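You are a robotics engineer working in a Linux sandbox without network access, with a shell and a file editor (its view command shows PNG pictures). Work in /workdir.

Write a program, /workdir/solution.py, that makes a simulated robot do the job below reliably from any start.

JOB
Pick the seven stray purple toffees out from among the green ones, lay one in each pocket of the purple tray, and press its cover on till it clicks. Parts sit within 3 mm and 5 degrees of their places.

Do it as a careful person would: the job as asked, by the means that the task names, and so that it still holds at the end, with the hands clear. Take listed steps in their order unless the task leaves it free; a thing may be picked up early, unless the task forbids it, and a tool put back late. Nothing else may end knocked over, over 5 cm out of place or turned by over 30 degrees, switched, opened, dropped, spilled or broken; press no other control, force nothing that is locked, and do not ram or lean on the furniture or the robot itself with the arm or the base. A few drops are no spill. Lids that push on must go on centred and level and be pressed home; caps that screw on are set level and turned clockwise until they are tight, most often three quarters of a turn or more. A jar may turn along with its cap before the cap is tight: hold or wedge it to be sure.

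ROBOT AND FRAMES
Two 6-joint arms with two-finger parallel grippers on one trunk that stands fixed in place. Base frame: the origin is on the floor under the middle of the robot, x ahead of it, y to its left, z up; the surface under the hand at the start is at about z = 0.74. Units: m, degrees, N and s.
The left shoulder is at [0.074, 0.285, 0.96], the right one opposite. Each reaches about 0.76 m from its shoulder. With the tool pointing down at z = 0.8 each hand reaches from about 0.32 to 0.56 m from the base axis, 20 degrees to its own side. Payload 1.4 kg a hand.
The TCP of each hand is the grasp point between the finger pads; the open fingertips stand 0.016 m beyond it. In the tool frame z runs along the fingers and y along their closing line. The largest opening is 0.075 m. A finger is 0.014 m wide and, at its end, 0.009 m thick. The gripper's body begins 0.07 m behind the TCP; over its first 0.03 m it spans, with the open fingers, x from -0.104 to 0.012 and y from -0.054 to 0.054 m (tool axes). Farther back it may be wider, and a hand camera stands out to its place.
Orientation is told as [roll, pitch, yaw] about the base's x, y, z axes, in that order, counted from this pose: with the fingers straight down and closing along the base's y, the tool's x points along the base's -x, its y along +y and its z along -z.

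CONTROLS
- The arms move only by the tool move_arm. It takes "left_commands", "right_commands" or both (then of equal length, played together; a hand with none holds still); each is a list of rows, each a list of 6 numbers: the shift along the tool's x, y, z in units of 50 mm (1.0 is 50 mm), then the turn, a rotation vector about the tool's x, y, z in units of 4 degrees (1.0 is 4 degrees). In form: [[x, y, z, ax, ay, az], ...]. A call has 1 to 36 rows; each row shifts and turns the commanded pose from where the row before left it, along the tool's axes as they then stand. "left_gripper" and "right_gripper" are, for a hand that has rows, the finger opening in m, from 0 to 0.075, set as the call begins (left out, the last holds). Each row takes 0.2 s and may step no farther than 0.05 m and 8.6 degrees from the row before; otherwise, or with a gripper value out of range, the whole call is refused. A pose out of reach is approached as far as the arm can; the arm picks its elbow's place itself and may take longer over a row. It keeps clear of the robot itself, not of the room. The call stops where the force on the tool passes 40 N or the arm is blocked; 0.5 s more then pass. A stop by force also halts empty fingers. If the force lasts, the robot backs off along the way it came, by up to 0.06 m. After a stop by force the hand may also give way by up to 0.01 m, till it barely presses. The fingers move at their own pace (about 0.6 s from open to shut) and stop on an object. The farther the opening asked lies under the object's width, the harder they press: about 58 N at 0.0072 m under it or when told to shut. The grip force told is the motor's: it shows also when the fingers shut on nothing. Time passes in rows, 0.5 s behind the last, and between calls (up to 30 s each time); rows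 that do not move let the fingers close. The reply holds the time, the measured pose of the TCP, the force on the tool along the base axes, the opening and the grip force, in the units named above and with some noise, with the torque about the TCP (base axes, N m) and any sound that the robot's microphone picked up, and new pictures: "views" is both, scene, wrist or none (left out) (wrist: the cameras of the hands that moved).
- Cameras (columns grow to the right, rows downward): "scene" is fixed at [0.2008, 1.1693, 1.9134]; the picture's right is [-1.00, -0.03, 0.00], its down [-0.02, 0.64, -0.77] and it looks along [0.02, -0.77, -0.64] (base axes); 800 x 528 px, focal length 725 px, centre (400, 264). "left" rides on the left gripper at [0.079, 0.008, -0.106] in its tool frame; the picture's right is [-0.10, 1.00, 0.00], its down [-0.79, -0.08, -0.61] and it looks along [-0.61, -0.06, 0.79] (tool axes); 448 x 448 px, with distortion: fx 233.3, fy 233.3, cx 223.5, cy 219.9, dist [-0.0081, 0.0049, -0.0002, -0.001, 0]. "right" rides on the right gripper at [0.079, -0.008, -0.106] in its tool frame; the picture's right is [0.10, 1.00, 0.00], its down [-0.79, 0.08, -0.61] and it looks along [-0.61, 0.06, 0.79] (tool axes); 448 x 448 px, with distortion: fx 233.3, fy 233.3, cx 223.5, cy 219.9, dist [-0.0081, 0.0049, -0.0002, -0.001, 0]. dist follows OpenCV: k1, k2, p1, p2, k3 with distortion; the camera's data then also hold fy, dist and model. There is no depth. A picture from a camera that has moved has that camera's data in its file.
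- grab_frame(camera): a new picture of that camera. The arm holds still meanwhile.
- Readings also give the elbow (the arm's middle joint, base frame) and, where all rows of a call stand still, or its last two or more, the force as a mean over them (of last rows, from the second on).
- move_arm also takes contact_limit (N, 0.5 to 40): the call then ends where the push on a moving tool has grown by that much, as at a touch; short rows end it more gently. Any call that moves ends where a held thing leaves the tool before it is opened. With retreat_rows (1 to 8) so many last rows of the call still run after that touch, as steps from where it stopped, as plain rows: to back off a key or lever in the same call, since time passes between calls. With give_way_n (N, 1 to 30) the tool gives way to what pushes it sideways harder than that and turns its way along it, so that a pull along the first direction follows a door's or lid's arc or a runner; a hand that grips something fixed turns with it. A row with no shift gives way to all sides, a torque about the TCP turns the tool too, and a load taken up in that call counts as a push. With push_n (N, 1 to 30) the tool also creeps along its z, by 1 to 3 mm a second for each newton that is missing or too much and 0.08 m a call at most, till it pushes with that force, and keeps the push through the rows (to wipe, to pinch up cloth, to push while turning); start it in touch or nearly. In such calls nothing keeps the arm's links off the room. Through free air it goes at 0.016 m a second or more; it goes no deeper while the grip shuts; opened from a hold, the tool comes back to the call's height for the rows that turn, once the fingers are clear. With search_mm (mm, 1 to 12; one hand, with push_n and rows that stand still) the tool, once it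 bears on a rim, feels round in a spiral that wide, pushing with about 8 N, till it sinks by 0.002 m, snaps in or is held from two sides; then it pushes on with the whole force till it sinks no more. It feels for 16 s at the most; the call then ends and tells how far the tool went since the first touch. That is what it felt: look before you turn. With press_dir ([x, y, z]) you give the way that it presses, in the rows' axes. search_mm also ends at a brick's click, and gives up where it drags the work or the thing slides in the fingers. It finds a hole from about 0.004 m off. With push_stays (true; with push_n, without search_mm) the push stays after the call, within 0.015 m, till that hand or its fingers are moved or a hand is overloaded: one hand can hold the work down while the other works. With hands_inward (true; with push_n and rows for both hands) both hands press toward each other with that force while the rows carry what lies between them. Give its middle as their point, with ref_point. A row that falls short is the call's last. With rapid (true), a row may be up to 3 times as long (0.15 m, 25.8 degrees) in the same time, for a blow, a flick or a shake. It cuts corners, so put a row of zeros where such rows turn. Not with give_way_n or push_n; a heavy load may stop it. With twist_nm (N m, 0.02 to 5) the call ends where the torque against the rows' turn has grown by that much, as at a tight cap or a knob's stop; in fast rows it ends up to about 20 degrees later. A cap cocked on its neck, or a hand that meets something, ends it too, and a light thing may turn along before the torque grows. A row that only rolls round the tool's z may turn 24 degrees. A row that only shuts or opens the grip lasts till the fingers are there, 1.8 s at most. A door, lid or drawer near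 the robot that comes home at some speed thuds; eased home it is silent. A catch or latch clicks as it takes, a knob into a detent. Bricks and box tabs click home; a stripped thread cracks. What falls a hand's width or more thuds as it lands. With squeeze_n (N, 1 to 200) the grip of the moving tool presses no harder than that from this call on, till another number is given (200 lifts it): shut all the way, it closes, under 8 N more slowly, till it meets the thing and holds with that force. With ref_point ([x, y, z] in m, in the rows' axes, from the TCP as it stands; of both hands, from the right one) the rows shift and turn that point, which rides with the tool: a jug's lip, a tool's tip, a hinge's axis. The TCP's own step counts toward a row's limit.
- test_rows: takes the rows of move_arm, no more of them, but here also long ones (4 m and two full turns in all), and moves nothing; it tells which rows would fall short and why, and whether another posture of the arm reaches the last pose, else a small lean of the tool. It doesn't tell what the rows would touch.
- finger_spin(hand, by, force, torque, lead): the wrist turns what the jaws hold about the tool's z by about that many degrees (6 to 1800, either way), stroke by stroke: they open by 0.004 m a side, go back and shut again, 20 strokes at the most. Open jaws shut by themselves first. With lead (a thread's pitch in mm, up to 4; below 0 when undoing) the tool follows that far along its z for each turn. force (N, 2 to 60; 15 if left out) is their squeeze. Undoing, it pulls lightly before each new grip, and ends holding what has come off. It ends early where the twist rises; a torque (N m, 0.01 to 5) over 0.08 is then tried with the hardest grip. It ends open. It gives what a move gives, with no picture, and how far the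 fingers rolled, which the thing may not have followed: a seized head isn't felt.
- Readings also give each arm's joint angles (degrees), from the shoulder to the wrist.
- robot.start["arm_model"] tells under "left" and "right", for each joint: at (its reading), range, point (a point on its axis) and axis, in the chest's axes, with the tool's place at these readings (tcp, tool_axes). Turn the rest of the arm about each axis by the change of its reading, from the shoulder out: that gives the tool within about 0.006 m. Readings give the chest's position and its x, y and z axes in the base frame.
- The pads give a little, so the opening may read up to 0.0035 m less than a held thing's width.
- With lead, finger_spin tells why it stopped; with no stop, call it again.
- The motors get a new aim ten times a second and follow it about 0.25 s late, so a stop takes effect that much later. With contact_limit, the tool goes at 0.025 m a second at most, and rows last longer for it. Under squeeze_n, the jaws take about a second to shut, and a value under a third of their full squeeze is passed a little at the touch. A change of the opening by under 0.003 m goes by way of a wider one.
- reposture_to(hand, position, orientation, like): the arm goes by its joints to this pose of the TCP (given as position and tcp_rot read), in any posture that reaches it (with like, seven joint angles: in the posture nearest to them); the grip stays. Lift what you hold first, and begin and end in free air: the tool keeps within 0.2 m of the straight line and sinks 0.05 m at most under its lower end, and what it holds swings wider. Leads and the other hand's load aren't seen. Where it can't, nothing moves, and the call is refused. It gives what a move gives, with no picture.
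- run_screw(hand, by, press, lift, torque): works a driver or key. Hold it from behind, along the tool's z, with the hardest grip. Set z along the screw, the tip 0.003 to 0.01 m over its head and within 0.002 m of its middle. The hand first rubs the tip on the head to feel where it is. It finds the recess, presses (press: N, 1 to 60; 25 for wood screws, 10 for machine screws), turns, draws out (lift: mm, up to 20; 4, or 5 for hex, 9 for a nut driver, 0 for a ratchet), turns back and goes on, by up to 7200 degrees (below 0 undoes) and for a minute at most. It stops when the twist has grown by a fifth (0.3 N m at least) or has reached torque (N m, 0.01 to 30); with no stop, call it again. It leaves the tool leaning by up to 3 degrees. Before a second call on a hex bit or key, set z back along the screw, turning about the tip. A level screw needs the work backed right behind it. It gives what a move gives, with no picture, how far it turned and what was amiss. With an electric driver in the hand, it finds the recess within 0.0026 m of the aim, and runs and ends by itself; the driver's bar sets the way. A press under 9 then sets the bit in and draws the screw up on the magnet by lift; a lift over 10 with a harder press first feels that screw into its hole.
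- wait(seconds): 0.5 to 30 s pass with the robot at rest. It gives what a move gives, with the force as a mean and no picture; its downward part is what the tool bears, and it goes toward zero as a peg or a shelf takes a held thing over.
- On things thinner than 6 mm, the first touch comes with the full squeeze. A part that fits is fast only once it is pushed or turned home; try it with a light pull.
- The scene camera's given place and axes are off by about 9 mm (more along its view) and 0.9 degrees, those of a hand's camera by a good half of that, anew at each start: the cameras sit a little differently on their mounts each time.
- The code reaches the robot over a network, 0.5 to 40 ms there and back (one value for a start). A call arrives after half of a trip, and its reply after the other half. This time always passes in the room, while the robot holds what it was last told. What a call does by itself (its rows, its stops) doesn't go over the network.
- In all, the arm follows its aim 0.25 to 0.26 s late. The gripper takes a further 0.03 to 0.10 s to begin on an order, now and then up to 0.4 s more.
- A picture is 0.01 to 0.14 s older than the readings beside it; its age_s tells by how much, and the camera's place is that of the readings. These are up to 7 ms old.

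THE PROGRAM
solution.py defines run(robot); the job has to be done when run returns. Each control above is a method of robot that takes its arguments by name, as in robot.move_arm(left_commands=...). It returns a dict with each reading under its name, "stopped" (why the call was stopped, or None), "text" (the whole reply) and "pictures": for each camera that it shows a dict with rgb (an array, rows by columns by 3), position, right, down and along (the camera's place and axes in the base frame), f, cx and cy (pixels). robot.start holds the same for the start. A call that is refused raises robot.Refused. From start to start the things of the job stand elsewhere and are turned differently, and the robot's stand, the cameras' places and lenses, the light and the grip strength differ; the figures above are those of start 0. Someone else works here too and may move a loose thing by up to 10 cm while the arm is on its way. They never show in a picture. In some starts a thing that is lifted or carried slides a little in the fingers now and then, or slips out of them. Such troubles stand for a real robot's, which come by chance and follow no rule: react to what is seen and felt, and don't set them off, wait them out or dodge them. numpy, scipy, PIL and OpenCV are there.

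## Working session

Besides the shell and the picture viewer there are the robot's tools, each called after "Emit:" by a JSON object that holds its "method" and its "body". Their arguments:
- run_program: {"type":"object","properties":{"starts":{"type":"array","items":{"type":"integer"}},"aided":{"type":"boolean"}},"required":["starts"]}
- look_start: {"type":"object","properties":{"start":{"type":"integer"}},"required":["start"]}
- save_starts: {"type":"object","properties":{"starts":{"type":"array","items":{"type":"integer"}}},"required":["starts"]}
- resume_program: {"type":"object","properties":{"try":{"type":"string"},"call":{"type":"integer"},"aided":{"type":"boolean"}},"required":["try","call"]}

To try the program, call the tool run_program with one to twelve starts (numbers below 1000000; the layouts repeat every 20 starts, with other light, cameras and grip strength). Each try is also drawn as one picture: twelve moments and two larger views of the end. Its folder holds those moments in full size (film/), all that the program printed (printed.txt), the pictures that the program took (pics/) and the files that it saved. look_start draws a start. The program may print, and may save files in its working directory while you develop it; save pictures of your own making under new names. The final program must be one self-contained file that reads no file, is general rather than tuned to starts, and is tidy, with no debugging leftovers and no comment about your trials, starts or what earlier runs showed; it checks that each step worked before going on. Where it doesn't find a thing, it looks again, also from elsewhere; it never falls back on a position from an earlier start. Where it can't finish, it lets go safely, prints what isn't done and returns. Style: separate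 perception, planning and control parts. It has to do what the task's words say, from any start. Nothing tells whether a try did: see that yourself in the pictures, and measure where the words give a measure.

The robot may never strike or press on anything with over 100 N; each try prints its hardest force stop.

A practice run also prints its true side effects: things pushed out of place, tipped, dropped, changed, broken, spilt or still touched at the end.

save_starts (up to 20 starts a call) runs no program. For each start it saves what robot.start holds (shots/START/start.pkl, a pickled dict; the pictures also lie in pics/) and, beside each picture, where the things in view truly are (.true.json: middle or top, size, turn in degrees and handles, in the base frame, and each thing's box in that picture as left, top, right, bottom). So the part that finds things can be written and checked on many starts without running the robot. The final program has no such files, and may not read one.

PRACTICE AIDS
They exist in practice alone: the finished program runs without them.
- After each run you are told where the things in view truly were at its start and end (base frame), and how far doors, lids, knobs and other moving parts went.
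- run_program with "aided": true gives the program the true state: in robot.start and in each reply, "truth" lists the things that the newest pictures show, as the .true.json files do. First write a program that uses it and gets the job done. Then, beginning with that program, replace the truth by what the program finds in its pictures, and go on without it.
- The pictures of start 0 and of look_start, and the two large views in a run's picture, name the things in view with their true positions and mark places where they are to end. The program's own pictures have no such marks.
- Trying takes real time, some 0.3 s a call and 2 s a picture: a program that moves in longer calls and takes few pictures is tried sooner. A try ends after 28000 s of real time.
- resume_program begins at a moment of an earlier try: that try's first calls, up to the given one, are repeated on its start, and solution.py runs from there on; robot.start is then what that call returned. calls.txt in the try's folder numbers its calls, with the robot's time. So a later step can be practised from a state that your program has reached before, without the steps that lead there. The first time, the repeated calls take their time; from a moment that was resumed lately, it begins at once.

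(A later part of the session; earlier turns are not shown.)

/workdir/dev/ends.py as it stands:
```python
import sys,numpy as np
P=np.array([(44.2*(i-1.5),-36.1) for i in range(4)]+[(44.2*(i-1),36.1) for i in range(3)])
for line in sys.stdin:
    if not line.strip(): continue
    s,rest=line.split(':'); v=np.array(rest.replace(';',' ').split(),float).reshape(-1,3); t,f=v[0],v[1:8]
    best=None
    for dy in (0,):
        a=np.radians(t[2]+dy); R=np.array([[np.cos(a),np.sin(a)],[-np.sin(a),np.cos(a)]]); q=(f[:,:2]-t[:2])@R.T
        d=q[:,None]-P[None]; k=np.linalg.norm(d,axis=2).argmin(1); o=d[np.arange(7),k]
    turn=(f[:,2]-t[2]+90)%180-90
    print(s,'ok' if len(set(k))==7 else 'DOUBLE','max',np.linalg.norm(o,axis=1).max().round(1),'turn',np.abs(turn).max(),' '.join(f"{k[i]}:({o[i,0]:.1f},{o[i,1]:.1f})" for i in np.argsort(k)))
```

Emit:
{"method": "run_program", "body": {"starts": [90,97,96,82,81,93,85,87,91,83,80,98]}}

```text
start 90: the program ran to its end; ended at 751 s after 543 calls; force stops 0; side effects: none; picture: runs/033_start90/film.png
truly, at the start (base frame, m): tasting tray middle [0.23, -0.278, 0.747], turned -94.0 degrees; purple toffee middle [0.248, 0.109, 0.752], turned 178.0 degrees; purple toffee middle [0.259, -0.037, 0.752], turned 174.0 degrees; purple toffee middle [0.338, 0.159, 0.752], turned -5.0 degrees; purple toffee middle [0.333, 0.059, 0.752], turned 140.0 degrees; purple toffee middle [0.351, -0.078, 0.752], turned -77.0 degrees; purple toffee middle [0.409, 0.121, 0.752], turned 15.0 degrees; purple toffee middle [0.437, 0.01, 0.752], turned -171.0 degrees; tray cover middle [0.527, -0.282, 0.765], turned 6.0 degrees; stand post middle [0.293, 0.375, 0.795], turned -90.0 degrees; lollipop sign middle [0.385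, 0.34, 0.807], turned -90.0 degrees; stand post middle [0.293, 0.305, 0.795], turned -90.0 degrees; parts holder middle [0.338, 0.34, 0.75], turned -90.0 degrees; stand base middle [0.318, 0.565, 0.753], turned -90.0 degrees; stand shelf middle [0.193, 0.565, 0.749], turned -90.0 degrees; green toffee middle [0.273, -0.099, 0.752], turned 105.0 degrees
truly, at the end (base frame, m): tasting tray middle [0.258, -0.28, 0.747], turned -95.0 degrees; purple toffee middle [0.294, -0.283, 0.754], turned 86.0 degrees; purple toffee middle [0.291, -0.326, 0.754], turned 85.0 degrees; purple toffee middle [0.22, -0.299, 0.754], turned 86.0 degrees; purple toffee middle [0.298, -0.239, 0.754], turned 85.0 degrees; purple toffee middle [0.223, -0.256, 0.754], turned -95.0 degrees; purple toffee middle [0.216, -0.344, 0.754], turned 86.0 degrees; purple toffee middle [0.227, -0.211, 0.754], turned -94.0 degrees; tray cover middle [0.258, -0.28, 0.771], turned -95.0 degrees; green toffee middle [0.275, -0.1, 0.752], turned 105.0 degrees; green toffee middle [0.441, -0.086, 0.752], turned -88.0 degrees; green toffee middle [0.351, -0.025, 0.752], turned -81.0 degrees; green toffee middle [0.441, -0.046, 0.752], turned 104.0 degrees; green toffee middle [0.275, 0.01, 0.752], turned -100.0 degrees; green toffee middle [0.359, 0.012, 0.752], turned 99.0 degrees; green toffee middle [0.258, 0.165, 0.752], turned -83.0 degrees
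Done.

start 97: the program ran to its end; ended at 1007 s after 754 calls; force stops 0; side effects: none; picture: runs/033_start97/film.png
truly, at the start (base frame, m): tasting tray middle [0.236, -0.256, 0.747], turned -91.0 degrees; purple toffee middle [0.205, 0.114, 0.752], turned 175.0 degrees; purple toffee middle [0.208, -0.033, 0.752], turned 171.0 degrees; purple toffee middle [0.296, 0.159, 0.752], turned -8.0 degrees; purple toffee middle [0.287, 0.059, 0.752], turned 137.0 degrees; purple toffee middle [0.298, -0.079, 0.752], turned -80.0 degrees; purple toffee middle [0.366, 0.117, 0.752], turned 12.0 degrees; purple toffee middle [0.388, 0.006, 0.752], turned -174.0 degrees; tray cover middle [0.459, -0.303, 0.765], turned -114.0 degrees; low sweet bin middle [0.297, 0.039, 0.765], turned -87.0 degrees; green toffee middle [0.308, 0.011, 0.752], turned 96.0 degrees; green toffee middle [0.225, 0.014, 0.752], turned -103.0 degrees; green toffee middle [0.208, 0.063, 0.752], turned 80.0 degrees; green toffee middle [0.28, 0.111, 0.752], turned -93.0 degrees; green toffee middle [0.298, -0.025, 0.752], turned -84.0 degrees; green toffee middle [0.364, 0.064, 0.752], turned -74.0 degrees
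truly, at the end (base frame, m): tasting tray middle [0.255, -0.258, 0.747], turned -91.0 degrees; purple toffee middle [0.291, -0.303, 0.754], turned 92.0 degrees; purple toffee middle [0.219, -0.19, 0.754], turned 89.0 degrees; purple toffee middle [0.218, -0.326, 0.754], turned -91.0 degrees; purple toffee middle [0.29, -0.26, 0.754], turned 89.0 degrees; purple toffee middle [0.219, -0.236, 0.754], turned 91.0 degrees; purple toffee middle [0.217, -0.279, 0.754], turned -90.0 degrees; purple toffee middle [0.291, -0.214, 0.754], turned 89.0 degrees; tray cover middle [0.255, -0.258, 0.771], turned -91.0 degrees; stand post middle [0.293, 0.375, 0.795], turned -90.0 degrees; lollipop sign middle [0.385, 0.34, 0.807], turned -90.0 degrees; green toffee middle [0.246, -0.098, 0.752], turned 102.0 degrees; stand post middle [0.293, 0.305, 0.795], turned -90.0 degrees; green toffee middle [0.412, -0.095, 0.752], turned -91.0 degrees; parts holder middle [0.338, 0.34, 0.75], turned -90.0 degrees; green toffee middle [0.326, -0.028, 0.752], turned -84.0 degrees
Done.

start 96: the program ran to its end; ended at 1220 s after 908 calls; force stops 0; side effects: none; picture: runs/033_start96/film.png
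truly, at the start (base frame, m): tasting tray middle [0.24, -0.27, 0.747], turned -88.0 degrees; purple toffee middle [0.217, 0.1, 0.752], turned 175.0 degrees; purple toffee middle [0.22, -0.047, 0.752], turned 171.0 degrees; purple toffee middle [0.309, 0.145, 0.752], turned -8.0 degrees; purple toffee middle [0.299, 0.045, 0.752], turned 137.0 degrees; purple toffee middle [0.31, -0.092, 0.752], turned -80.0 degrees; purple toffee middle [0.378, 0.103, 0.752], turned 12.0 degrees; purple toffee middle [0.4, -0.009, 0.752], turned -174.0 degrees; tray cover middle [0.443, -0.309, 0.765], turned -98.0 degrees; green toffee middle [0.311, -0.039, 0.752], turned -84.0 degrees; green toffee middle [0.237, 0.0, 0.752], turned -103.0 degrees; green toffee middle [0.321, -0.003, 0.752], turned 96.0 degrees; low sweet bin middle [0.309, 0.025, 0.765], turned -87.0 degrees; green toffee middle [0.221, 0.049, 0.752], turned 80.0 degrees; green toffee middle [0.231, -0.11, 0.752], turned 102.0 degrees; green toffee middle [0.292, 0.097, 0.752], turned -93.0 degrees
truly, at the end (base frame, m): tasting tray middle [0.255, -0.269, 0.747], turned -88.0 degrees; purple toffee middle [0.294, -0.314, 0.754], turned 92.0 degrees; purple toffee middle [0.288, -0.225, 0.754], turned 93.0 degrees; purple toffee middle [0.216, -0.204, 0.754], turned 92.0 degrees; purple toffee middle [0.291, -0.267, 0.754], turned 92.0 degrees; purple toffee middle [0.22, -0.295, 0.754], turned -88.0 degrees; purple toffee middle [0.218, -0.248, 0.754], turned -87.0 degrees; purple toffee middle [0.222, -0.338, 0.754], turned 92.0 degrees; tray cover middle [0.255, -0.269, 0.771], turned -88.0 degrees; green toffee middle [0.243, -0.11, 0.752], turned 102.0 degrees; green toffee middle [0.409, -0.106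, 0.752], turned -91.0 degrees; green toffee middle [0.322, -0.04, 0.752], turned -84.0 degrees; green toffee middle [0.412, -0.066, 0.752], turned 101.0 degrees; green toffee middle [0.249, -0.001, 0.752], turned -103.0 degrees; green toffee middle [0.332, -0.003, 0.752], turned 96.0 degrees; low sweet bin middle [0.32, 0.024, 0.765], turned -87.0 degrees
Done.

start 82: the program ran to its end; ended at 713 s after 510 calls; force stops 0; side effects: none; picture: runs/033_start82/film.png
truly, at the start (base frame, m): tasting tray middle [0.268, -0.294, 0.747], turned -89.0 degrees; purple toffee middle [0.244, 0.125, 0.752], turned 176.0 degrees; purple toffee middle [0.25, -0.022, 0.752], turned 172.0 degrees; purple toffee middle [0.335, 0.171, 0.752], turned -7.0 degrees; purple toffee middle [0.327, 0.072, 0.752], turned 138.0 degrees; purple toffee middle [0.341, -0.066, 0.752], turned -79.0 degrees; purple toffee middle [0.405, 0.131, 0.752], turned 13.0 degrees; purple toffee middle [0.429, 0.02, 0.752], turned -173.0 degrees; tray cover middle [0.507, -0.297, 0.765], turned 129.0 degrees; green toffee middle [0.266, 0.025, 0.752], turned -102.0 degrees; green toffee middle [0.249, 0.074, 0.752], turned 81.0 degrees; green toffee middle [0.34, -0.013, 0.752], turned -83.0 degrees; green toffee middle [0.35, 0.024, 0.752], turned 97.0 degrees; low sweet bin middle [0.338, 0.051, 0.765], turned -86.0 degrees; green toffee middle [0.263, -0.085, 0.752], turned 103.0 degrees; green toffee middle [0.319, 0.123, 0.752], turned -92.0 degrees
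truly, at the end (base frame, m): tasting tray middle [0.268, -0.294, 0.747], turned -89.0 degrees; purple toffee middle [0.303, -0.25, 0.754], turned 92.0 degrees; purple toffee middle [0.232, -0.228, 0.754], turned 90.0 degrees; purple toffee middle [0.232, -0.316, 0.754], turned 91.0 degrees; purple toffee middle [0.305, -0.338, 0.754], turned 92.0 degrees; purple toffee middle [0.232, -0.273, 0.754], turned -88.0 degrees; purple toffee middle [0.232, -0.361, 0.754], turned 91.0 degrees; purple toffee middle [0.305, -0.293, 0.754], turned 90.0 degrees; tray cover middle [0.268, -0.294, 0.771], turned 90.0 degrees; lollipop sign middle [0.385, 0.34, 0.807], turned -90.0 degrees; parts holder middle [0.338, 0.34, 0.75], turned -90.0 degrees; green toffee middle [0.262, -0.085, 0.752], turned 103.0 degrees; green toffee middle [0.428, -0.078, 0.752], turned -90.0 degrees; green toffee middle [0.255, 0.18, 0.752], turned -85.0 degrees; green toffee middle [0.34, -0.013, 0.752], turned -83.0 degrees; green toffee middle [0.43, -0.037, 0.752], turned 102.0 degrees
Done.

start 81: the program ran to its end; ended at 1273 s after 891 calls; force stops 0; side effects: none; picture: runs/033_start81/film.png
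truly, at the start (base frame, m): tasting tray middle [0.253, -0.243, 0.747], turned -88.0 degrees; purple toffee middle [0.249, 0.159, 0.752], turned 159.0 degrees; purple toffee middle [0.212, 0.017, 0.752], turned 155.0 degrees; purple toffee middle [0.35, 0.177, 0.752], turned -24.0 degrees; purple toffee middle [0.314, 0.084, 0.752], turned 121.0 degrees; purple toffee middle [0.287, -0.052, 0.752], turned -96.0 degrees; purple toffee middle [0.405, 0.118, 0.752], turned -4.0 degrees; purple toffee middle [0.396, 0.005, 0.752], turned 170.0 degrees; tray cover middle [0.461, -0.261, 0.765], turned -79.0 degrees; green toffee middle [0.302, -0.001, 0.752], turned -100.0 degrees; green toffee middle [0.321, 0.032, 0.752], turned 80.0 degrees; green toffee middle [0.242, 0.057, 0.752], turned -119.0 degrees; low sweet bin middle [0.318, 0.061, 0.765], turned -103.0 degrees; green toffee middle [0.206, -0.047, 0.752], turned 86.0 degrees; green toffee middle [0.239, 0.109, 0.752], turned 64.0 degrees; green toffee middle [0.381, -0.05, 0.752], turned 85.0 degrees
truly, at the end (base frame, m): tasting tray middle [0.275, -0.245, 0.747], turned -89.0 degrees; purple toffee middle [0.31, -0.244, 0.754], turned 91.0 degrees; purple toffee middle [0.239, -0.27, 0.754], turned 91.0 degrees; purple toffee middle [0.238, -0.223, 0.754], turned -88.0 degrees; purple toffee middle [0.312, -0.289, 0.754], turned 91.0 degrees; purple toffee middle [0.239, -0.312, 0.754], turned 91.0 degrees; purple toffee middle [0.312, -0.2, 0.754], turned -89.0 degrees; purple toffee middle [0.238, -0.179, 0.754], turned 90.0 degrees; tray cover middle [0.275, -0.245, 0.771], turned -89.0 degrees; green toffee middle [0.371, -0.088, 0.752], turned -106.0 degrees; lollipop sign middle [0.385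, 0.34, 0.807], turned -90.0 degrees; green toffee middle [0.384, -0.05, 0.752], turned 86.0 degrees; green toffee middle [0.209, -0.048, 0.752], turned 87.0 degrees; parts holder middle [0.338, 0.34, 0.75], turned -90.0 degrees; green toffee middle [0.305, -0.001, 0.752], turned -99.0 degrees; green toffee middle [0.324, 0.032, 0.752], turned 81.0 degrees
Trying again: the hand won't settle
Trying again: the fingers met something
Trying again: the fingers met something
Trying again: the fingers met something
Trying again: the fingers met something
Done.

start 93: the program ran to its end; ended at 588 s after 430 calls; force stops 0; side effects: none; picture: runs/033_start93/film.png
truly, at the start (base frame, m): tasting tray middle [0.246, -0.289, 0.747], turned -77.0 degrees; purple toffee middle [0.188, 0.124, 0.752], turned 177.0 degrees; purple toffee middle [0.195, -0.023, 0.752], turned 173.0 degrees; purple toffee middle [0.278, 0.172, 0.752], turned -6.0 degrees; purple toffee middle [0.272, 0.072, 0.752], turned 139.0 degrees; purple toffee middle [0.287, -0.065, 0.752], turned -78.0 degrees; purple toffee middle [0.349, 0.133, 0.752], turned 14.0 degrees; purple toffee middle [0.374, 0.022, 0.752], turned -172.0 degrees; tray cover middle [0.506, -0.282, 0.765], turned -42.0 degrees; green toffee middle [0.295, 0.025, 0.752], turned 98.0 degrees; green toffee middle [0.286, -0.012, 0.752], turned -82.0 degrees; low sweet bin middle [0.282, 0.052, 0.765], turned -85.0 degrees; green toffee middle [0.211, 0.025, 0.752], turned -101.0 degrees; green toffee middle [0.349, 0.08, 0.752], turned -72.0 degrees; green toffee middle [0.193, 0.073, 0.752], turned 82.0 degrees; green toffee middle [0.376, -0.036, 0.752], turned 103.0 degrees
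truly, at the end (base frame, m): tasting tray middle [0.277, -0.283, 0.747], turned -77.0 degrees; purple toffee middle [0.257, -0.354, 0.754], turned 103.0 degrees; purple toffee middle [0.228, -0.225, 0.754], turned 103.0 degrees; purple toffee middle [0.322, -0.319, 0.754], turned -76.0 degrees; purple toffee middle [0.248, -0.313, 0.754], turned 101.0 degrees; purple toffee middle [0.302, -0.231, 0.754], turned -79.0 degrees; purple toffee middle [0.311, -0.277, 0.754], turned 102.0 degrees; purple toffee middle [0.236, -0.27, 0.754], turned 101.0 degrees; tray cover middle [0.277, -0.283, 0.771], turned -77.0 degrees; stand post middle [0.293, 0.305, 0.795], turned -90.0 degrees; green toffee middle [0.242, -0.083, 0.752], turned 104.0 degrees; green toffee middle [0.408, -0.073, 0.752], turned -89.0 degrees; green toffee middle [0.319, -0.009, 0.752], turned -82.0 degrees; green toffee middle [0.409, -0.032, 0.752], turned 103.0 degrees; green toffee middle [0.23, 0.182, 0.752], turned -84.0 degrees; green toffee middle [0.386, 0.19, 0.752], turned 96.0 degrees
Trying again: no empty pocket is within reach
Trying again: no empty pocket is within reach
Done.

start 85: the program ran to its end; ended at 713 s after 523 calls; force stops 0; side effects: none; picture: runs/033_start85/film.png
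truly, at the start (base frame, m): tasting tray middle [0.242, -0.296, 0.747], turned -79.0 degrees; purple toffee middle [0.231, 0.143, 0.752], turned 176.0 degrees; purple toffee middle [0.235, -0.004, 0.752], turned 172.0 degrees; purple toffee middle [0.322, 0.189, 0.752], turned -7.0 degrees; purple toffee middle [0.313, 0.09, 0.752], turned 138.0 degrees; purple toffee middle [0.326, -0.048, 0.752], turned -79.0 degrees; purple toffee middle [0.392, 0.149, 0.752], turned 13.0 degrees; purple toffee middle [0.415, 0.037, 0.752], turned -173.0 degrees; tray cover middle [0.538, -0.272, 0.765], turned -20.0 degrees; green toffee middle [0.252, 0.044, 0.752], turned -102.0 degrees; green toffee middle [0.326, 0.005, 0.752], turned -83.0 degrees; green toffee middle [0.335, 0.042, 0.752], turned 97.0 degrees; green toffee middle [0.247, -0.066, 0.752], turned 103.0 degrees; low sweet bin middle [0.324, 0.069, 0.765], turned -86.0 degrees; green toffee middle [0.235, 0.093, 0.752], turned 81.0 degrees; green toffee middle [0.306, 0.141, 0.752], turned -92.0 degrees
truly, at the end (base frame, m): tasting tray middle [0.269, -0.289, 0.747], turned -80.0 degrees; purple toffee middle [0.306, -0.282, 0.754], turned 100.0 degrees; purple toffee middle [0.247, -0.36, 0.754], turned 100.0 degrees; purple toffee middle [0.23, -0.275, 0.754], turned -80.0 degrees; purple toffee middle [0.297, -0.239, 0.754], turned 101.0 degrees; purple toffee middle [0.222, -0.23, 0.754], turned -80.0 degrees; purple toffee middle [0.237, -0.316, 0.754], turned 99.0 degrees; purple toffee middle [0.312, -0.326, 0.754], turned 100.0 degrees; tray cover middle [0.269, -0.289, 0.771], turned 101.0 degrees; lollipop sign middle [0.385, 0.34, 0.807], turned -90.0 degrees; stand post middle [0.293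, 0.305, 0.795], turned -90.0 degrees; parts holder middle [0.338, 0.34, 0.75], turned -90.0 degrees; green toffee middle [0.247, -0.066, 0.752], turned 103.0 degrees; green toffee middle [0.413, -0.06, 0.752], turned -90.0 degrees; green toffee middle [0.242, 0.199, 0.752], turned -85.0 degrees; green toffee middle [0.415, -0.02, 0.752], turned 102.0 degrees
Done.

start 87: the program ran to its end; ended at 665 s after 514 calls; force stops 0; side effects: none; picture: runs/033_start87/film.png
truly, at the start (base frame, m): tasting tray middle [0.335, -0.53, 0.747], turned -64.0 degrees; purple toffee middle [0.24, -0.134, 0.752], turned 172.0 degrees; purple toffee middle [0.235, -0.281, 0.752], turned 168.0 degrees; purple toffee middle [0.334, -0.094, 0.752], turned -11.0 degrees; purple toffee middle [0.319, -0.193, 0.752], turned 134.0 degrees; purple toffee middle [0.322, -0.331, 0.752], turned -83.0 degrees; purple toffee middle [0.401, -0.139, 0.752], turned 9.0 degrees; purple toffee middle [0.417, -0.252, 0.752], turned -177.0 degrees; tray cover middle [0.602, -0.401, 0.765], turned -100.0 degrees; stand post middle [0.343, 0.055, 0.795], turned -90.0 degrees; green toffee middle [0.255, -0.079, 0.752], turned -89.0 degrees; stand post middle [0.343, 0.125, 0.795], turned -90.0 degrees; lollipop sign middle [0.435, 0.09, 0.807], turned -90.0 degrees; green toffee middle [0.315, -0.141, 0.752], turned -96.0 degrees; parts holder middle [0.388, 0.09, 0.75], turned -90.0 degrees; green toffee middle [0.411, -0.086, 0.752], turned 91.0 degrees
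truly, at the end (base frame, m): tasting tray middle [0.335, -0.529, 0.747], turned -64.0 degrees; purple toffee middle [0.295, -0.527, 0.754], turned 117.0 degrees; purple toffee middle [0.274, -0.486, 0.754], turned 116.0 degrees; purple toffee middle [0.386, -0.553, 0.754], turned -64.0 degrees; purple toffee middle [0.312, -0.566, 0.754], turned 116.0 degrees; purple toffee middle [0.369, -0.512, 0.754], turned -61.0 degrees; purple toffee middle [0.347, -0.474, 0.754], turned 116.0 degrees; purple toffee middle [0.333, -0.604, 0.754], turned 119.0 degrees; tray cover middle [0.335, -0.529, 0.771], turned -63.0 degrees; stand shelf middle [0.243, 0.315, 0.749], turned -90.0 degrees; green toffee middle [0.408, -0.349, 0.752], turned -94.0 degrees; stand base middle [0.368, 0.315, 0.753], turned -90.0 degrees; green toffee middle [0.242, -0.344, 0.752], turned 99.0 degrees; green toffee middle [0.413, -0.309, 0.752], turned 98.0 degrees; green toffee middle [0.326, -0.278, 0.752], turned -87.0 degrees; stand post middle [0.343, 0.125, 0.795], turned -90.0 degrees
Trying again: the cover has caught on the tray's edge
Done.

start 91: the program ran to its end; ended at 777 s after 587 calls; force stops 0; side effects: none; picture: runs/033_start91/film.png
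truly, at the start (base frame, m): tasting tray middle [0.276, -0.496, 0.747], turned -90.0 degrees; purple toffee middle [0.356, -0.102, 0.752], turned 162.0 degrees; purple toffee middle [0.325, -0.246, 0.752], turned 158.0 degrees; purple toffee middle [0.455, -0.079, 0.752], turned -21.0 degrees; purple toffee middle [0.423, -0.174, 0.752], turned 124.0 degrees; purple toffee middle [0.403, -0.31, 0.752], turned -93.0 degrees; purple toffee middle [0.514, -0.135, 0.752], turned -1.0 degrees; purple toffee middle [0.51, -0.249, 0.752], turned 173.0 degrees; tray cover middle [0.498, -0.56, 0.765], turned 108.0 degrees; brown lollipop middle [0.334, 0.497, 0.788], turned -129.0 degrees; stand base middle [0.368, 0.315, 0.753], turned -90.0 degrees; orange lollipop middle [0.271, 0.5, 0.788], turned 137.0 degrees; green lollipop middle [0.401, 0.496, 0.788], turned -35.0 degrees; stand shelf middle [0.243, 0.315, 0.749], turned -90.0 degrees; green toffee middle [0.322, -0.309, 0.752], turned 89.0 degrees; green toffee middle [0.416, -0.259, 0.752], turned -97.0 degrees
truly, at the end (base frame, m): tasting tray middle [0.276, -0.496, 0.747], turned -90.0 degrees; purple toffee middle [0.241, -0.561, 0.754], turned 90.0 degrees; purple toffee middle [0.24, -0.43, 0.754], turned 91.0 degrees; purple toffee middle [0.313, -0.541, 0.754], turned -92.0 degrees; purple toffee middle [0.312, -0.451, 0.754], turned 91.0 degrees; purple toffee middle [0.24, -0.475, 0.754], turned -90.0 degrees; purple toffee middle [0.312, -0.496, 0.754], turned 90.0 degrees; purple toffee middle [0.24, -0.518, 0.754], turned 91.0 degrees; tray cover middle [0.276, -0.496, 0.771], turned 90.0 degrees; green toffee middle [0.322, -0.309, 0.752], turned 89.0 degrees; stand base middle [0.368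, 0.315, 0.753], turned -90.0 degrees; green toffee middle [0.485, -0.343, 0.752], turned -104.0 degrees; green toffee middle [0.416, -0.259, 0.752], turned -97.0 degrees; green toffee middle [0.497, -0.304, 0.752], turned 88.0 degrees; stand post middle [0.343, 0.125, 0.795], turned -90.0 degrees; green toffee middle [0.353, -0.204, 0.752], turned -116.0 degrees
Trying again: the tray has moved
Done.

start 83: the program ran to its end; ended at 767 s after 557 calls; force stops 0; side effects: none; picture: runs/033_start83/film.png
truly, at the start (base frame, m): tasting tray middle [0.241, -0.348, 0.747], turned -88.0 degrees; purple toffee middle [0.252, 0.051, 0.752], turned 175.0 degrees; purple toffee middle [0.255, -0.096, 0.752], turned 171.0 degrees; purple toffee middle [0.344, 0.096, 0.752], turned -8.0 degrees; purple toffee middle [0.334, -0.003, 0.752], turned 137.0 degrees; purple toffee middle [0.346, -0.141, 0.752], turned -80.0 degrees; purple toffee middle [0.413, 0.055, 0.752], turned 12.0 degrees; purple toffee middle [0.435, -0.057, 0.752], turned -174.0 degrees; tray cover middle [0.511, -0.36, 0.765], turned 128.0 degrees; green toffee middle [0.273, -0.049, 0.752], turned -103.0 degrees; green toffee middle [0.256, 0.0, 0.752], turned 80.0 degrees; green toffee middle [0.356, -0.051, 0.752], turned 96.0 degrees; low sweet bin middle [0.344, -0.024, 0.765], turned -87.0 degrees; green toffee middle [0.346, -0.088, 0.752], turned -84.0 degrees; green toffee middle [0.327, 0.048, 0.752], turned -93.0 degrees; green toffee middle [0.267, -0.158, 0.752], turned 102.0 degrees
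truly, at the end (base frame, m): tasting tray middle [0.269, -0.347, 0.747], turned -88.0 degrees; purple toffee middle [0.231, -0.281, 0.754], turned 94.0 degrees; purple toffee middle [0.234, -0.413, 0.754], turned 90.0 degrees; purple toffee middle [0.303, -0.301, 0.754], turned 91.0 degrees; purple toffee middle [0.306, -0.391, 0.754], turned 91.0 degrees; purple toffee middle [0.233, -0.326, 0.754], turned -88.0 degrees; purple toffee middle [0.306, -0.345, 0.754], turned -88.0 degrees; purple toffee middle [0.233, -0.371, 0.754], turned 93.0 degrees; tray cover middle [0.269, -0.347, 0.771], turned 92.0 degrees; green toffee middle [0.267, -0.158, 0.752], turned 102.0 degrees; lollipop sign middle [0.385, 0.24, 0.807], turned -90.0 degrees; green toffee middle [0.433, -0.154, 0.752], turned -91.0 degrees; stand post middle [0.293, 0.205, 0.795], turned -90.0 degrees; parts holder middle [0.338, 0.24, 0.75], turned -90.0 degrees; green toffee middle [0.346, -0.088, 0.752], turned -84.0 degrees; green toffee middle [0.436, -0.114, 0.752], turned 101.0 degrees
Done.

start 80: the program ran to its end; ended at 638 s after 486 calls; force stops 0; side effects: none; picture: runs/033_start80/film.png
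truly, at the start (base frame, m): tasting tray middle [0.266, -0.291, 0.747], turned -78.0 degrees; purple toffee middle [0.201, 0.111, 0.752], turned -176.0 degrees; purple toffee middle [0.226, -0.034, 0.752], turned 180.0 degrees; purple toffee middle [0.285, 0.169, 0.752], turned 1.0 degrees; purple toffee middle [0.29, 0.069, 0.752], turned 146.0 degrees; purple toffee middle [0.323, -0.065, 0.752], turned -71.0 degrees; purple toffee middle [0.36, 0.139, 0.752], turned 21.0 degrees; purple toffee middle [0.398, 0.032, 0.752], turned -165.0 degrees; tray cover middle [0.484, -0.272, 0.765], turned -82.0 degrees; green toffee middle [0.236, 0.015, 0.752], turned -94.0 degrees; green toffee middle [0.315, -0.012, 0.752], turned -75.0 degrees; green toffee middle [0.319, 0.025, 0.752], turned 105.0 degrees; low sweet bin middle [0.303, 0.051, 0.765], turned -78.0 degrees; green toffee middle [0.212, 0.061, 0.752], turned 89.0 degrees; green toffee middle [0.247, -0.094, 0.752], turned 111.0 degrees; green toffee middle [0.276, 0.119, 0.752], turned -84.0 degrees
truly, at the end (base frame, m): tasting tray middle [0.284, -0.287, 0.747], turned -78.0 degrees; purple toffee middle [0.263, -0.358, 0.754], turned 104.0 degrees; purple toffee middle [0.244, -0.271, 0.754], turned 102.0 degrees; purple toffee middle [0.328, -0.324, 0.754], turned -79.0 degrees; purple toffee middle [0.312, -0.236, 0.754], turned 101.0 degrees; purple toffee middle [0.319, -0.279, 0.754], turned -79.0 degrees; purple toffee middle [0.253, -0.316, 0.754], turned 104.0 degrees; purple toffee middle [0.236, -0.229, 0.754], turned -78.0 degrees; tray cover middle [0.284, -0.287, 0.771], turned -78.0 degrees; lollipop sign middle [0.385, 0.34, 0.807], turned -90.0 degrees; stand post middle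 [0.293, 0.305, 0.795], turned -90.0 degrees; green toffee middle [0.272, -0.089, 0.752], turned 111.0 degrees; parts holder middle [0.338, 0.34, 0.75], turned -90.0 degrees; green toffee middle [0.435, -0.059, 0.752], turned -82.0 degrees; green toffee middle [0.339, -0.007, 0.752], turned -75.0 degrees; green toffee middle [0.432, -0.019, 0.752], turned 110.0 degrees
Done.

start 98: the program ran to its end; ended at 950 s after 719 calls; force stops 0; side effects: none; picture: runs/033_start98/film.png
truly, at the start (base frame, m): tasting tray middle [0.261, -0.305, 0.747], turned -97.0 degrees; purple toffee middle [0.284, 0.156, 0.752], turned 169.0 degrees; purple toffee middle [0.272, 0.009, 0.752], turned 165.0 degrees; purple toffee middle [0.379, 0.191, 0.752], turned -14.0 degrees; purple toffee middle [0.36, 0.093, 0.752], turned 131.0 degrees; purple toffee middle [0.357, -0.045, 0.752], turned -86.0 degrees; purple toffee middle [0.444, 0.143, 0.752], turned 6.0 degrees; purple toffee middle [0.455, 0.03, 0.752], turned -180.0 degrees; tray cover middle [0.505, -0.257, 0.765], turned -12.0 degrees; green toffee middle [0.294, 0.054, 0.752], turned -109.0 degrees; green toffee middle [0.282, 0.105, 0.752], turned 74.0 degrees; green toffee middle [0.363, 0.008, 0.752], turned -90.0 degrees; green toffee middle [0.376, 0.043, 0.752], turned 90.0 degrees; low sweet bin middle [0.368, 0.072, 0.765], turned -93.0 degrees; green toffee middle [0.277, -0.054, 0.752], turned 96.0 degrees; green toffee middle [0.358, 0.145, 0.752], turned -99.0 degrees
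truly, at the end (base frame, m): tasting tray middle [0.272, -0.305, 0.747], turned -97.0 degrees; purple toffee middle [0.308, -0.308, 0.754], turned 83.0 degrees; purple toffee middle [0.244, -0.233, 0.754], turned 83.0 degrees; purple toffee middle [0.232, -0.322, 0.754], turned -95.0 degrees; purple toffee middle [0.302, -0.353, 0.754], turned 83.0 degrees; purple toffee middle [0.239, -0.277, 0.754], turned 83.0 degrees; purple toffee middle [0.229, -0.365, 0.754], turned 84.0 degrees; purple toffee middle [0.314, -0.266, 0.754], turned 82.0 degrees; tray cover middle [0.272, -0.305, 0.771], turned 83.0 degrees; lollipop sign middle [0.385, 0.34, 0.807], turned -90.0 degrees; parts holder middle [0.338, 0.34, 0.75], turned -90.0 degrees; green toffee middle [0.277, -0.054, 0.752], turned 96.0 degrees; green toffee middle [0.442, -0.067, 0.752], turned -97.0 degrees; green toffee middle [0.301, 0.21, 0.752], turned -92.0 degrees; green toffee middle [0.449, -0.027, 0.752], turned 95.0 degrees; green toffee middle [0.363, 0.008, 0.752], turned -90.0 degrees
Done.
```

```bash
cd /workdir; python3 dev/ends.py <<'E'
90: 258 -280 -95; 294 -283 86; 291 -326 85; 220 -299 86; 298 -239 85; 223 -256 -95; 216 -344 86; 227 -211 -94
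97: 255 -258 -91; 291 -303 92; 219 -190 89; 218 -326 -91; 290 -260 89; 219 -236 91; 217 -279 -90; 291 -214 89
96: 255 -269 -88; 294 -314 92; 288 -225 93; 216 -204 92; 291 -267 92; 220 -295 -88; 218 -248 -87; 222 -338 92
82: 268 -294 -89; 303 -250 92; 232 -228 90; 232 -316 91; 305 -338 92; 232 -273 -88; 232 -361 91; 305 -293 90
81: 275 -245 -89; 310 -244 91; 239 -270 91; 238 -223 -88; 312 -289 91; 239 -312 91; 312 -200 -89; 238 -179 90
93: 277 -283 -77; 257 -354 103; 228 -225 103; 322 -319 -76; 248 -313 101; 302 -231 -79; 311 -277 102; 236 -270 101
85: 269 -289 -80; 306 -282 100; 247 -360 100; 230 -275 -80; 297 -239 101; 222 -230 -80; 237 -316 99; 312 -326 100
87: 335 -529 -64; 295 -527 117; 274 -486 116; 386 -553 -64; 312 -566 116; 369 -512 -61; 347 -474 116; 333 -604 119
91: 276 -496 -90; 241 -561 90; 240 -430 91; 313 -541 -92; 312 -451 91; 240 -475 -90; 312 -496 90; 240 -518 91
83: 269 -347 -88; 231 -281 94; 234 -413 90; 303 -301 91; 306 -391 91; 233 -326 -88; 306 -345 -88; 233 -371 93
80: 284 -287 -78; 263 -358 104; 244 -271 102; 328 -324 -79; 312 -236 101; 319 -279 -79; 253 -316 104; 236 -229 -78
98: 272 -305 -97; 308 -308 83; 244 -233 83; 232 -322 -95; 302 -353 83; 239 -277 83; 229 -365 84; 314 -266 82
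E
```

```text
90 ok max 1.5 turn 1.0 0:(0.3,-0.8) 1:(1.2,-0.9) 2:(0.1,-0.1) 3:(1.1,-0.2) 4:(-0.1,0.2) 5:(-0.1,0.0) 6:(-1.3,0.8)
97 ok max 2.4 turn 3.0 0:(-1.1,-1.1) 1:(0.7,-0.3) 2:(-0.4,-1.5) 3:(2.3,0.3) 4:(-0.4,-0.9) 5:(1.4,-1.1) 6:(0.2,0.7)
96 ok max 2.7 turn 1.0 0:(-0.0,-0.6) 1:(-0.2,-0.1) 2:(2.7,0.2) 3:(1.5,0.7) 4:(1.4,-1.6) 5:(-0.7,-0.1) 6:(2.1,1.3)
82 ok max 1.3 turn 1.0 0:(-0.3,1.3) 1:(0.5,0.5) 2:(-0.7,-0.3) 3:(0.1,-1.1) 4:(0.8,-0.3) 5:(-0.4,0.9) 6:(0.4,0.1)
81 ok max 2.3 turn 1.0 0:(-0.3,0.3) 1:(-0.5,-0.5) 2:(2.3,-0.3) 3:(0.1,-1.1) 4:(-0.1,1.7) 5:(-0.4,-1.1) 6:(0.4,0.1)
93 ok max 2.4 turn 2.0 0:(-1.2,1.4) 1:(0.2,-0.9) 2:(0.6,1.1) 3:(-1.6,0.6) 4:(-0.8,-0.0) 5:(1.8,-1.6) 6:(1.0,-0.4)
85 ok max 2.1 turn 1.0 0:(0.0,0.1) 1:(1.5,0.1) 2:(-1.1,-0.1) 3:(-0.2,2.1) 4:(-0.2,0.2) 5:(-0.5,1.6) 6:(-0.3,-0.2)
87 ok max 3.0 turn 3.0 0:(0.9,0.1) 1:(2.8,1.0) 2:(1.1,-0.8) 3:(0.2,1.4) 4:(0.0,-1.2) 5:(-0.4,1.9) 6:(-0.3,-0.8)
91 ok max 1.7 turn 2.0 0:(0.3,0.1) 1:(1.1,0.1) 2:(-0.1,0.1) 3:(-1.3,1.1) 4:(-0.8,-0.1) 5:(0.0,-0.1) 6:(0.8,0.9)
83 ok max 2.0 turn 2.0 0:(-1.0,0.4) 1:(-0.1,0.9) 2:(0.6,-0.7) 3:(-1.6,-1.2) 4:(-0.6,-0.5) 5:(-0.7,0.9) 6:(1.1,-0.7)
80 ok max 1.9 turn 2.0 0:(-0.4,1.2) 1:(-1.9,0.3) 2:(-0.2,-0.3) 3:(-1.2,0.8) 4:(0.1,1.9) 5:(-0.5,-0.2) 6:(1.1,-0.8)
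98 ok max 1.8 turn 2.0 0:(-1.8,-0.5) 1:(-1.7,-0.1) 2:(-0.4,-1.5) 3:(-1.5,0.7) 4:(0.4,0.8) 5:(-1.4,-0.0) 6:(-0.2,-0.5)
```

```bash
cd /workdir; for s in 96 87 97 81 93; do echo == $s; grep -E "# (OFFSET|POCKETS|CENTRE |PINCH)" runs/033_start$s/trace.txt | tail -8; done; grep -c . runs/033_start96/trace.txt; grep -E "# (CENTRE |PINCH)" runs/033_start96/trace.txt | tr '\n' ' '
```

```text
== 96
   # OFFSET 0 [-1.03 -0.27  0.75]
   # OFFSET 1 [-0.74 -0.03  1.5 ]
   # OFFSET 2 [1.75 0.07 0.  ]
   # OFFSET 3 [1.52 0.74 0.75]
   # OFFSET 4 [ 0.43 -0.84  1.5 ]
   # OFFSET 5 [-0.77  0.49  0.75]
   # OFFSET 6 [1.5  1.52 0.75]
   # POCKETS [] [0, 1, 2, 3, 4, 5, 6] []
== 87
   # OFFSET 0 [0.23 0.17 0.75]
   # OFFSET 1 [1.5  0.54 0.75]
   # OFFSET 2 [ 0.54 -1.47  0.  ]
   # OFFSET 3 [-0.5   0.75  3.  ]
   # OFFSET 4 [-0.49 -0.26  0.75]
   # OFFSET 5 [-0.76  1.49  2.25]
   # OFFSET 6 [-0.76 -0.76  0.75]
   # POCKETS [] [0, 1, 2, 3, 4, 5, 6] []
== 97
   # OFFSET 0 [-1.51 -0.81 -0.  ]
   # OFFSET 1 [ 0.09 -0.13  2.25]
   # OFFSET 2 [-0.39 -1.87  0.75]
   # OFFSET 3 [ 1.75 -0.25 -0.  ]
   # OFFSET 4 [-0.5  -0.76  0.75]
   # OFFSET 5 [ 1.5  -0.75  0.75]
   # OFFSET 6 [-0.01  0.46  3.  ]
   # POCKETS [] [0, 1, 2, 3, 4, 5, 6] []
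== 81
   # OFFSET 0 [-1.    0.51 -1.5 ]
   # OFFSET 1 [-0.26 -0.22  1.5 ]
   # OFFSET 2 [ 1.26 -0.76  0.  ]
   # OFFSET 3 [ 0.5  -1.49  0.75]
   # OFFSET 4 [-0.28  1.72  0.75]
   # OFFSET 5 [-0.5  -0.49  0.75]
   # OFFSET 6 [0.99 0.76 0.  ]
   # POCKETS [] [0, 1, 2, 3, 4, 5, 6] []
== 93
   # OFFSET 0 [-1.25  1.25  0.  ]
   # OFFSET 1 [ 0.51 -0.74 -2.25]
   # OFFSET 2 [ 0.75  1.47 -0.75]
   # OFFSET 3 [-1.    1.24  0.  ]
   # OFFSET 4 [-1.    0.26 -0.75]
   # OFFSET 5 [ 1.25 -1.24 -0.75]
   # OFFSET 6 [1.06 0.29 2.25]
   # POCKETS [] [0, 1, 2, 3, 4, 5, 6] []
1688
   # CENTRE 5 -5.0 [ 0.    0.87 15.36]    # PINCH 0.0 30.6    # CENTRE 2 -15.0 [ 0.    0.59 16.13]    # PINCH 0.0 29.4    # PINCH -1.5 31.0    # CENTRE 0 -15.0 [ 0.    0.59 16.13]    # PINCH 0.0 29.2    # PINCH -1.5 30.7    # CENTRE 1 -15.0 [ 0.    0.59 16.13]    # PINCH 0.0 28.8    # PINCH -1.5 30.5    # CENTRE 4 -10.0 [ 0.    1.74 15.8 ]    # PINCH 0.0 30.6    # CENTRE 0 -20.0 [ 0.    0.42 16.35]    # PINCH 0.0 25.0    # PINCH -1.5 30.6 
```

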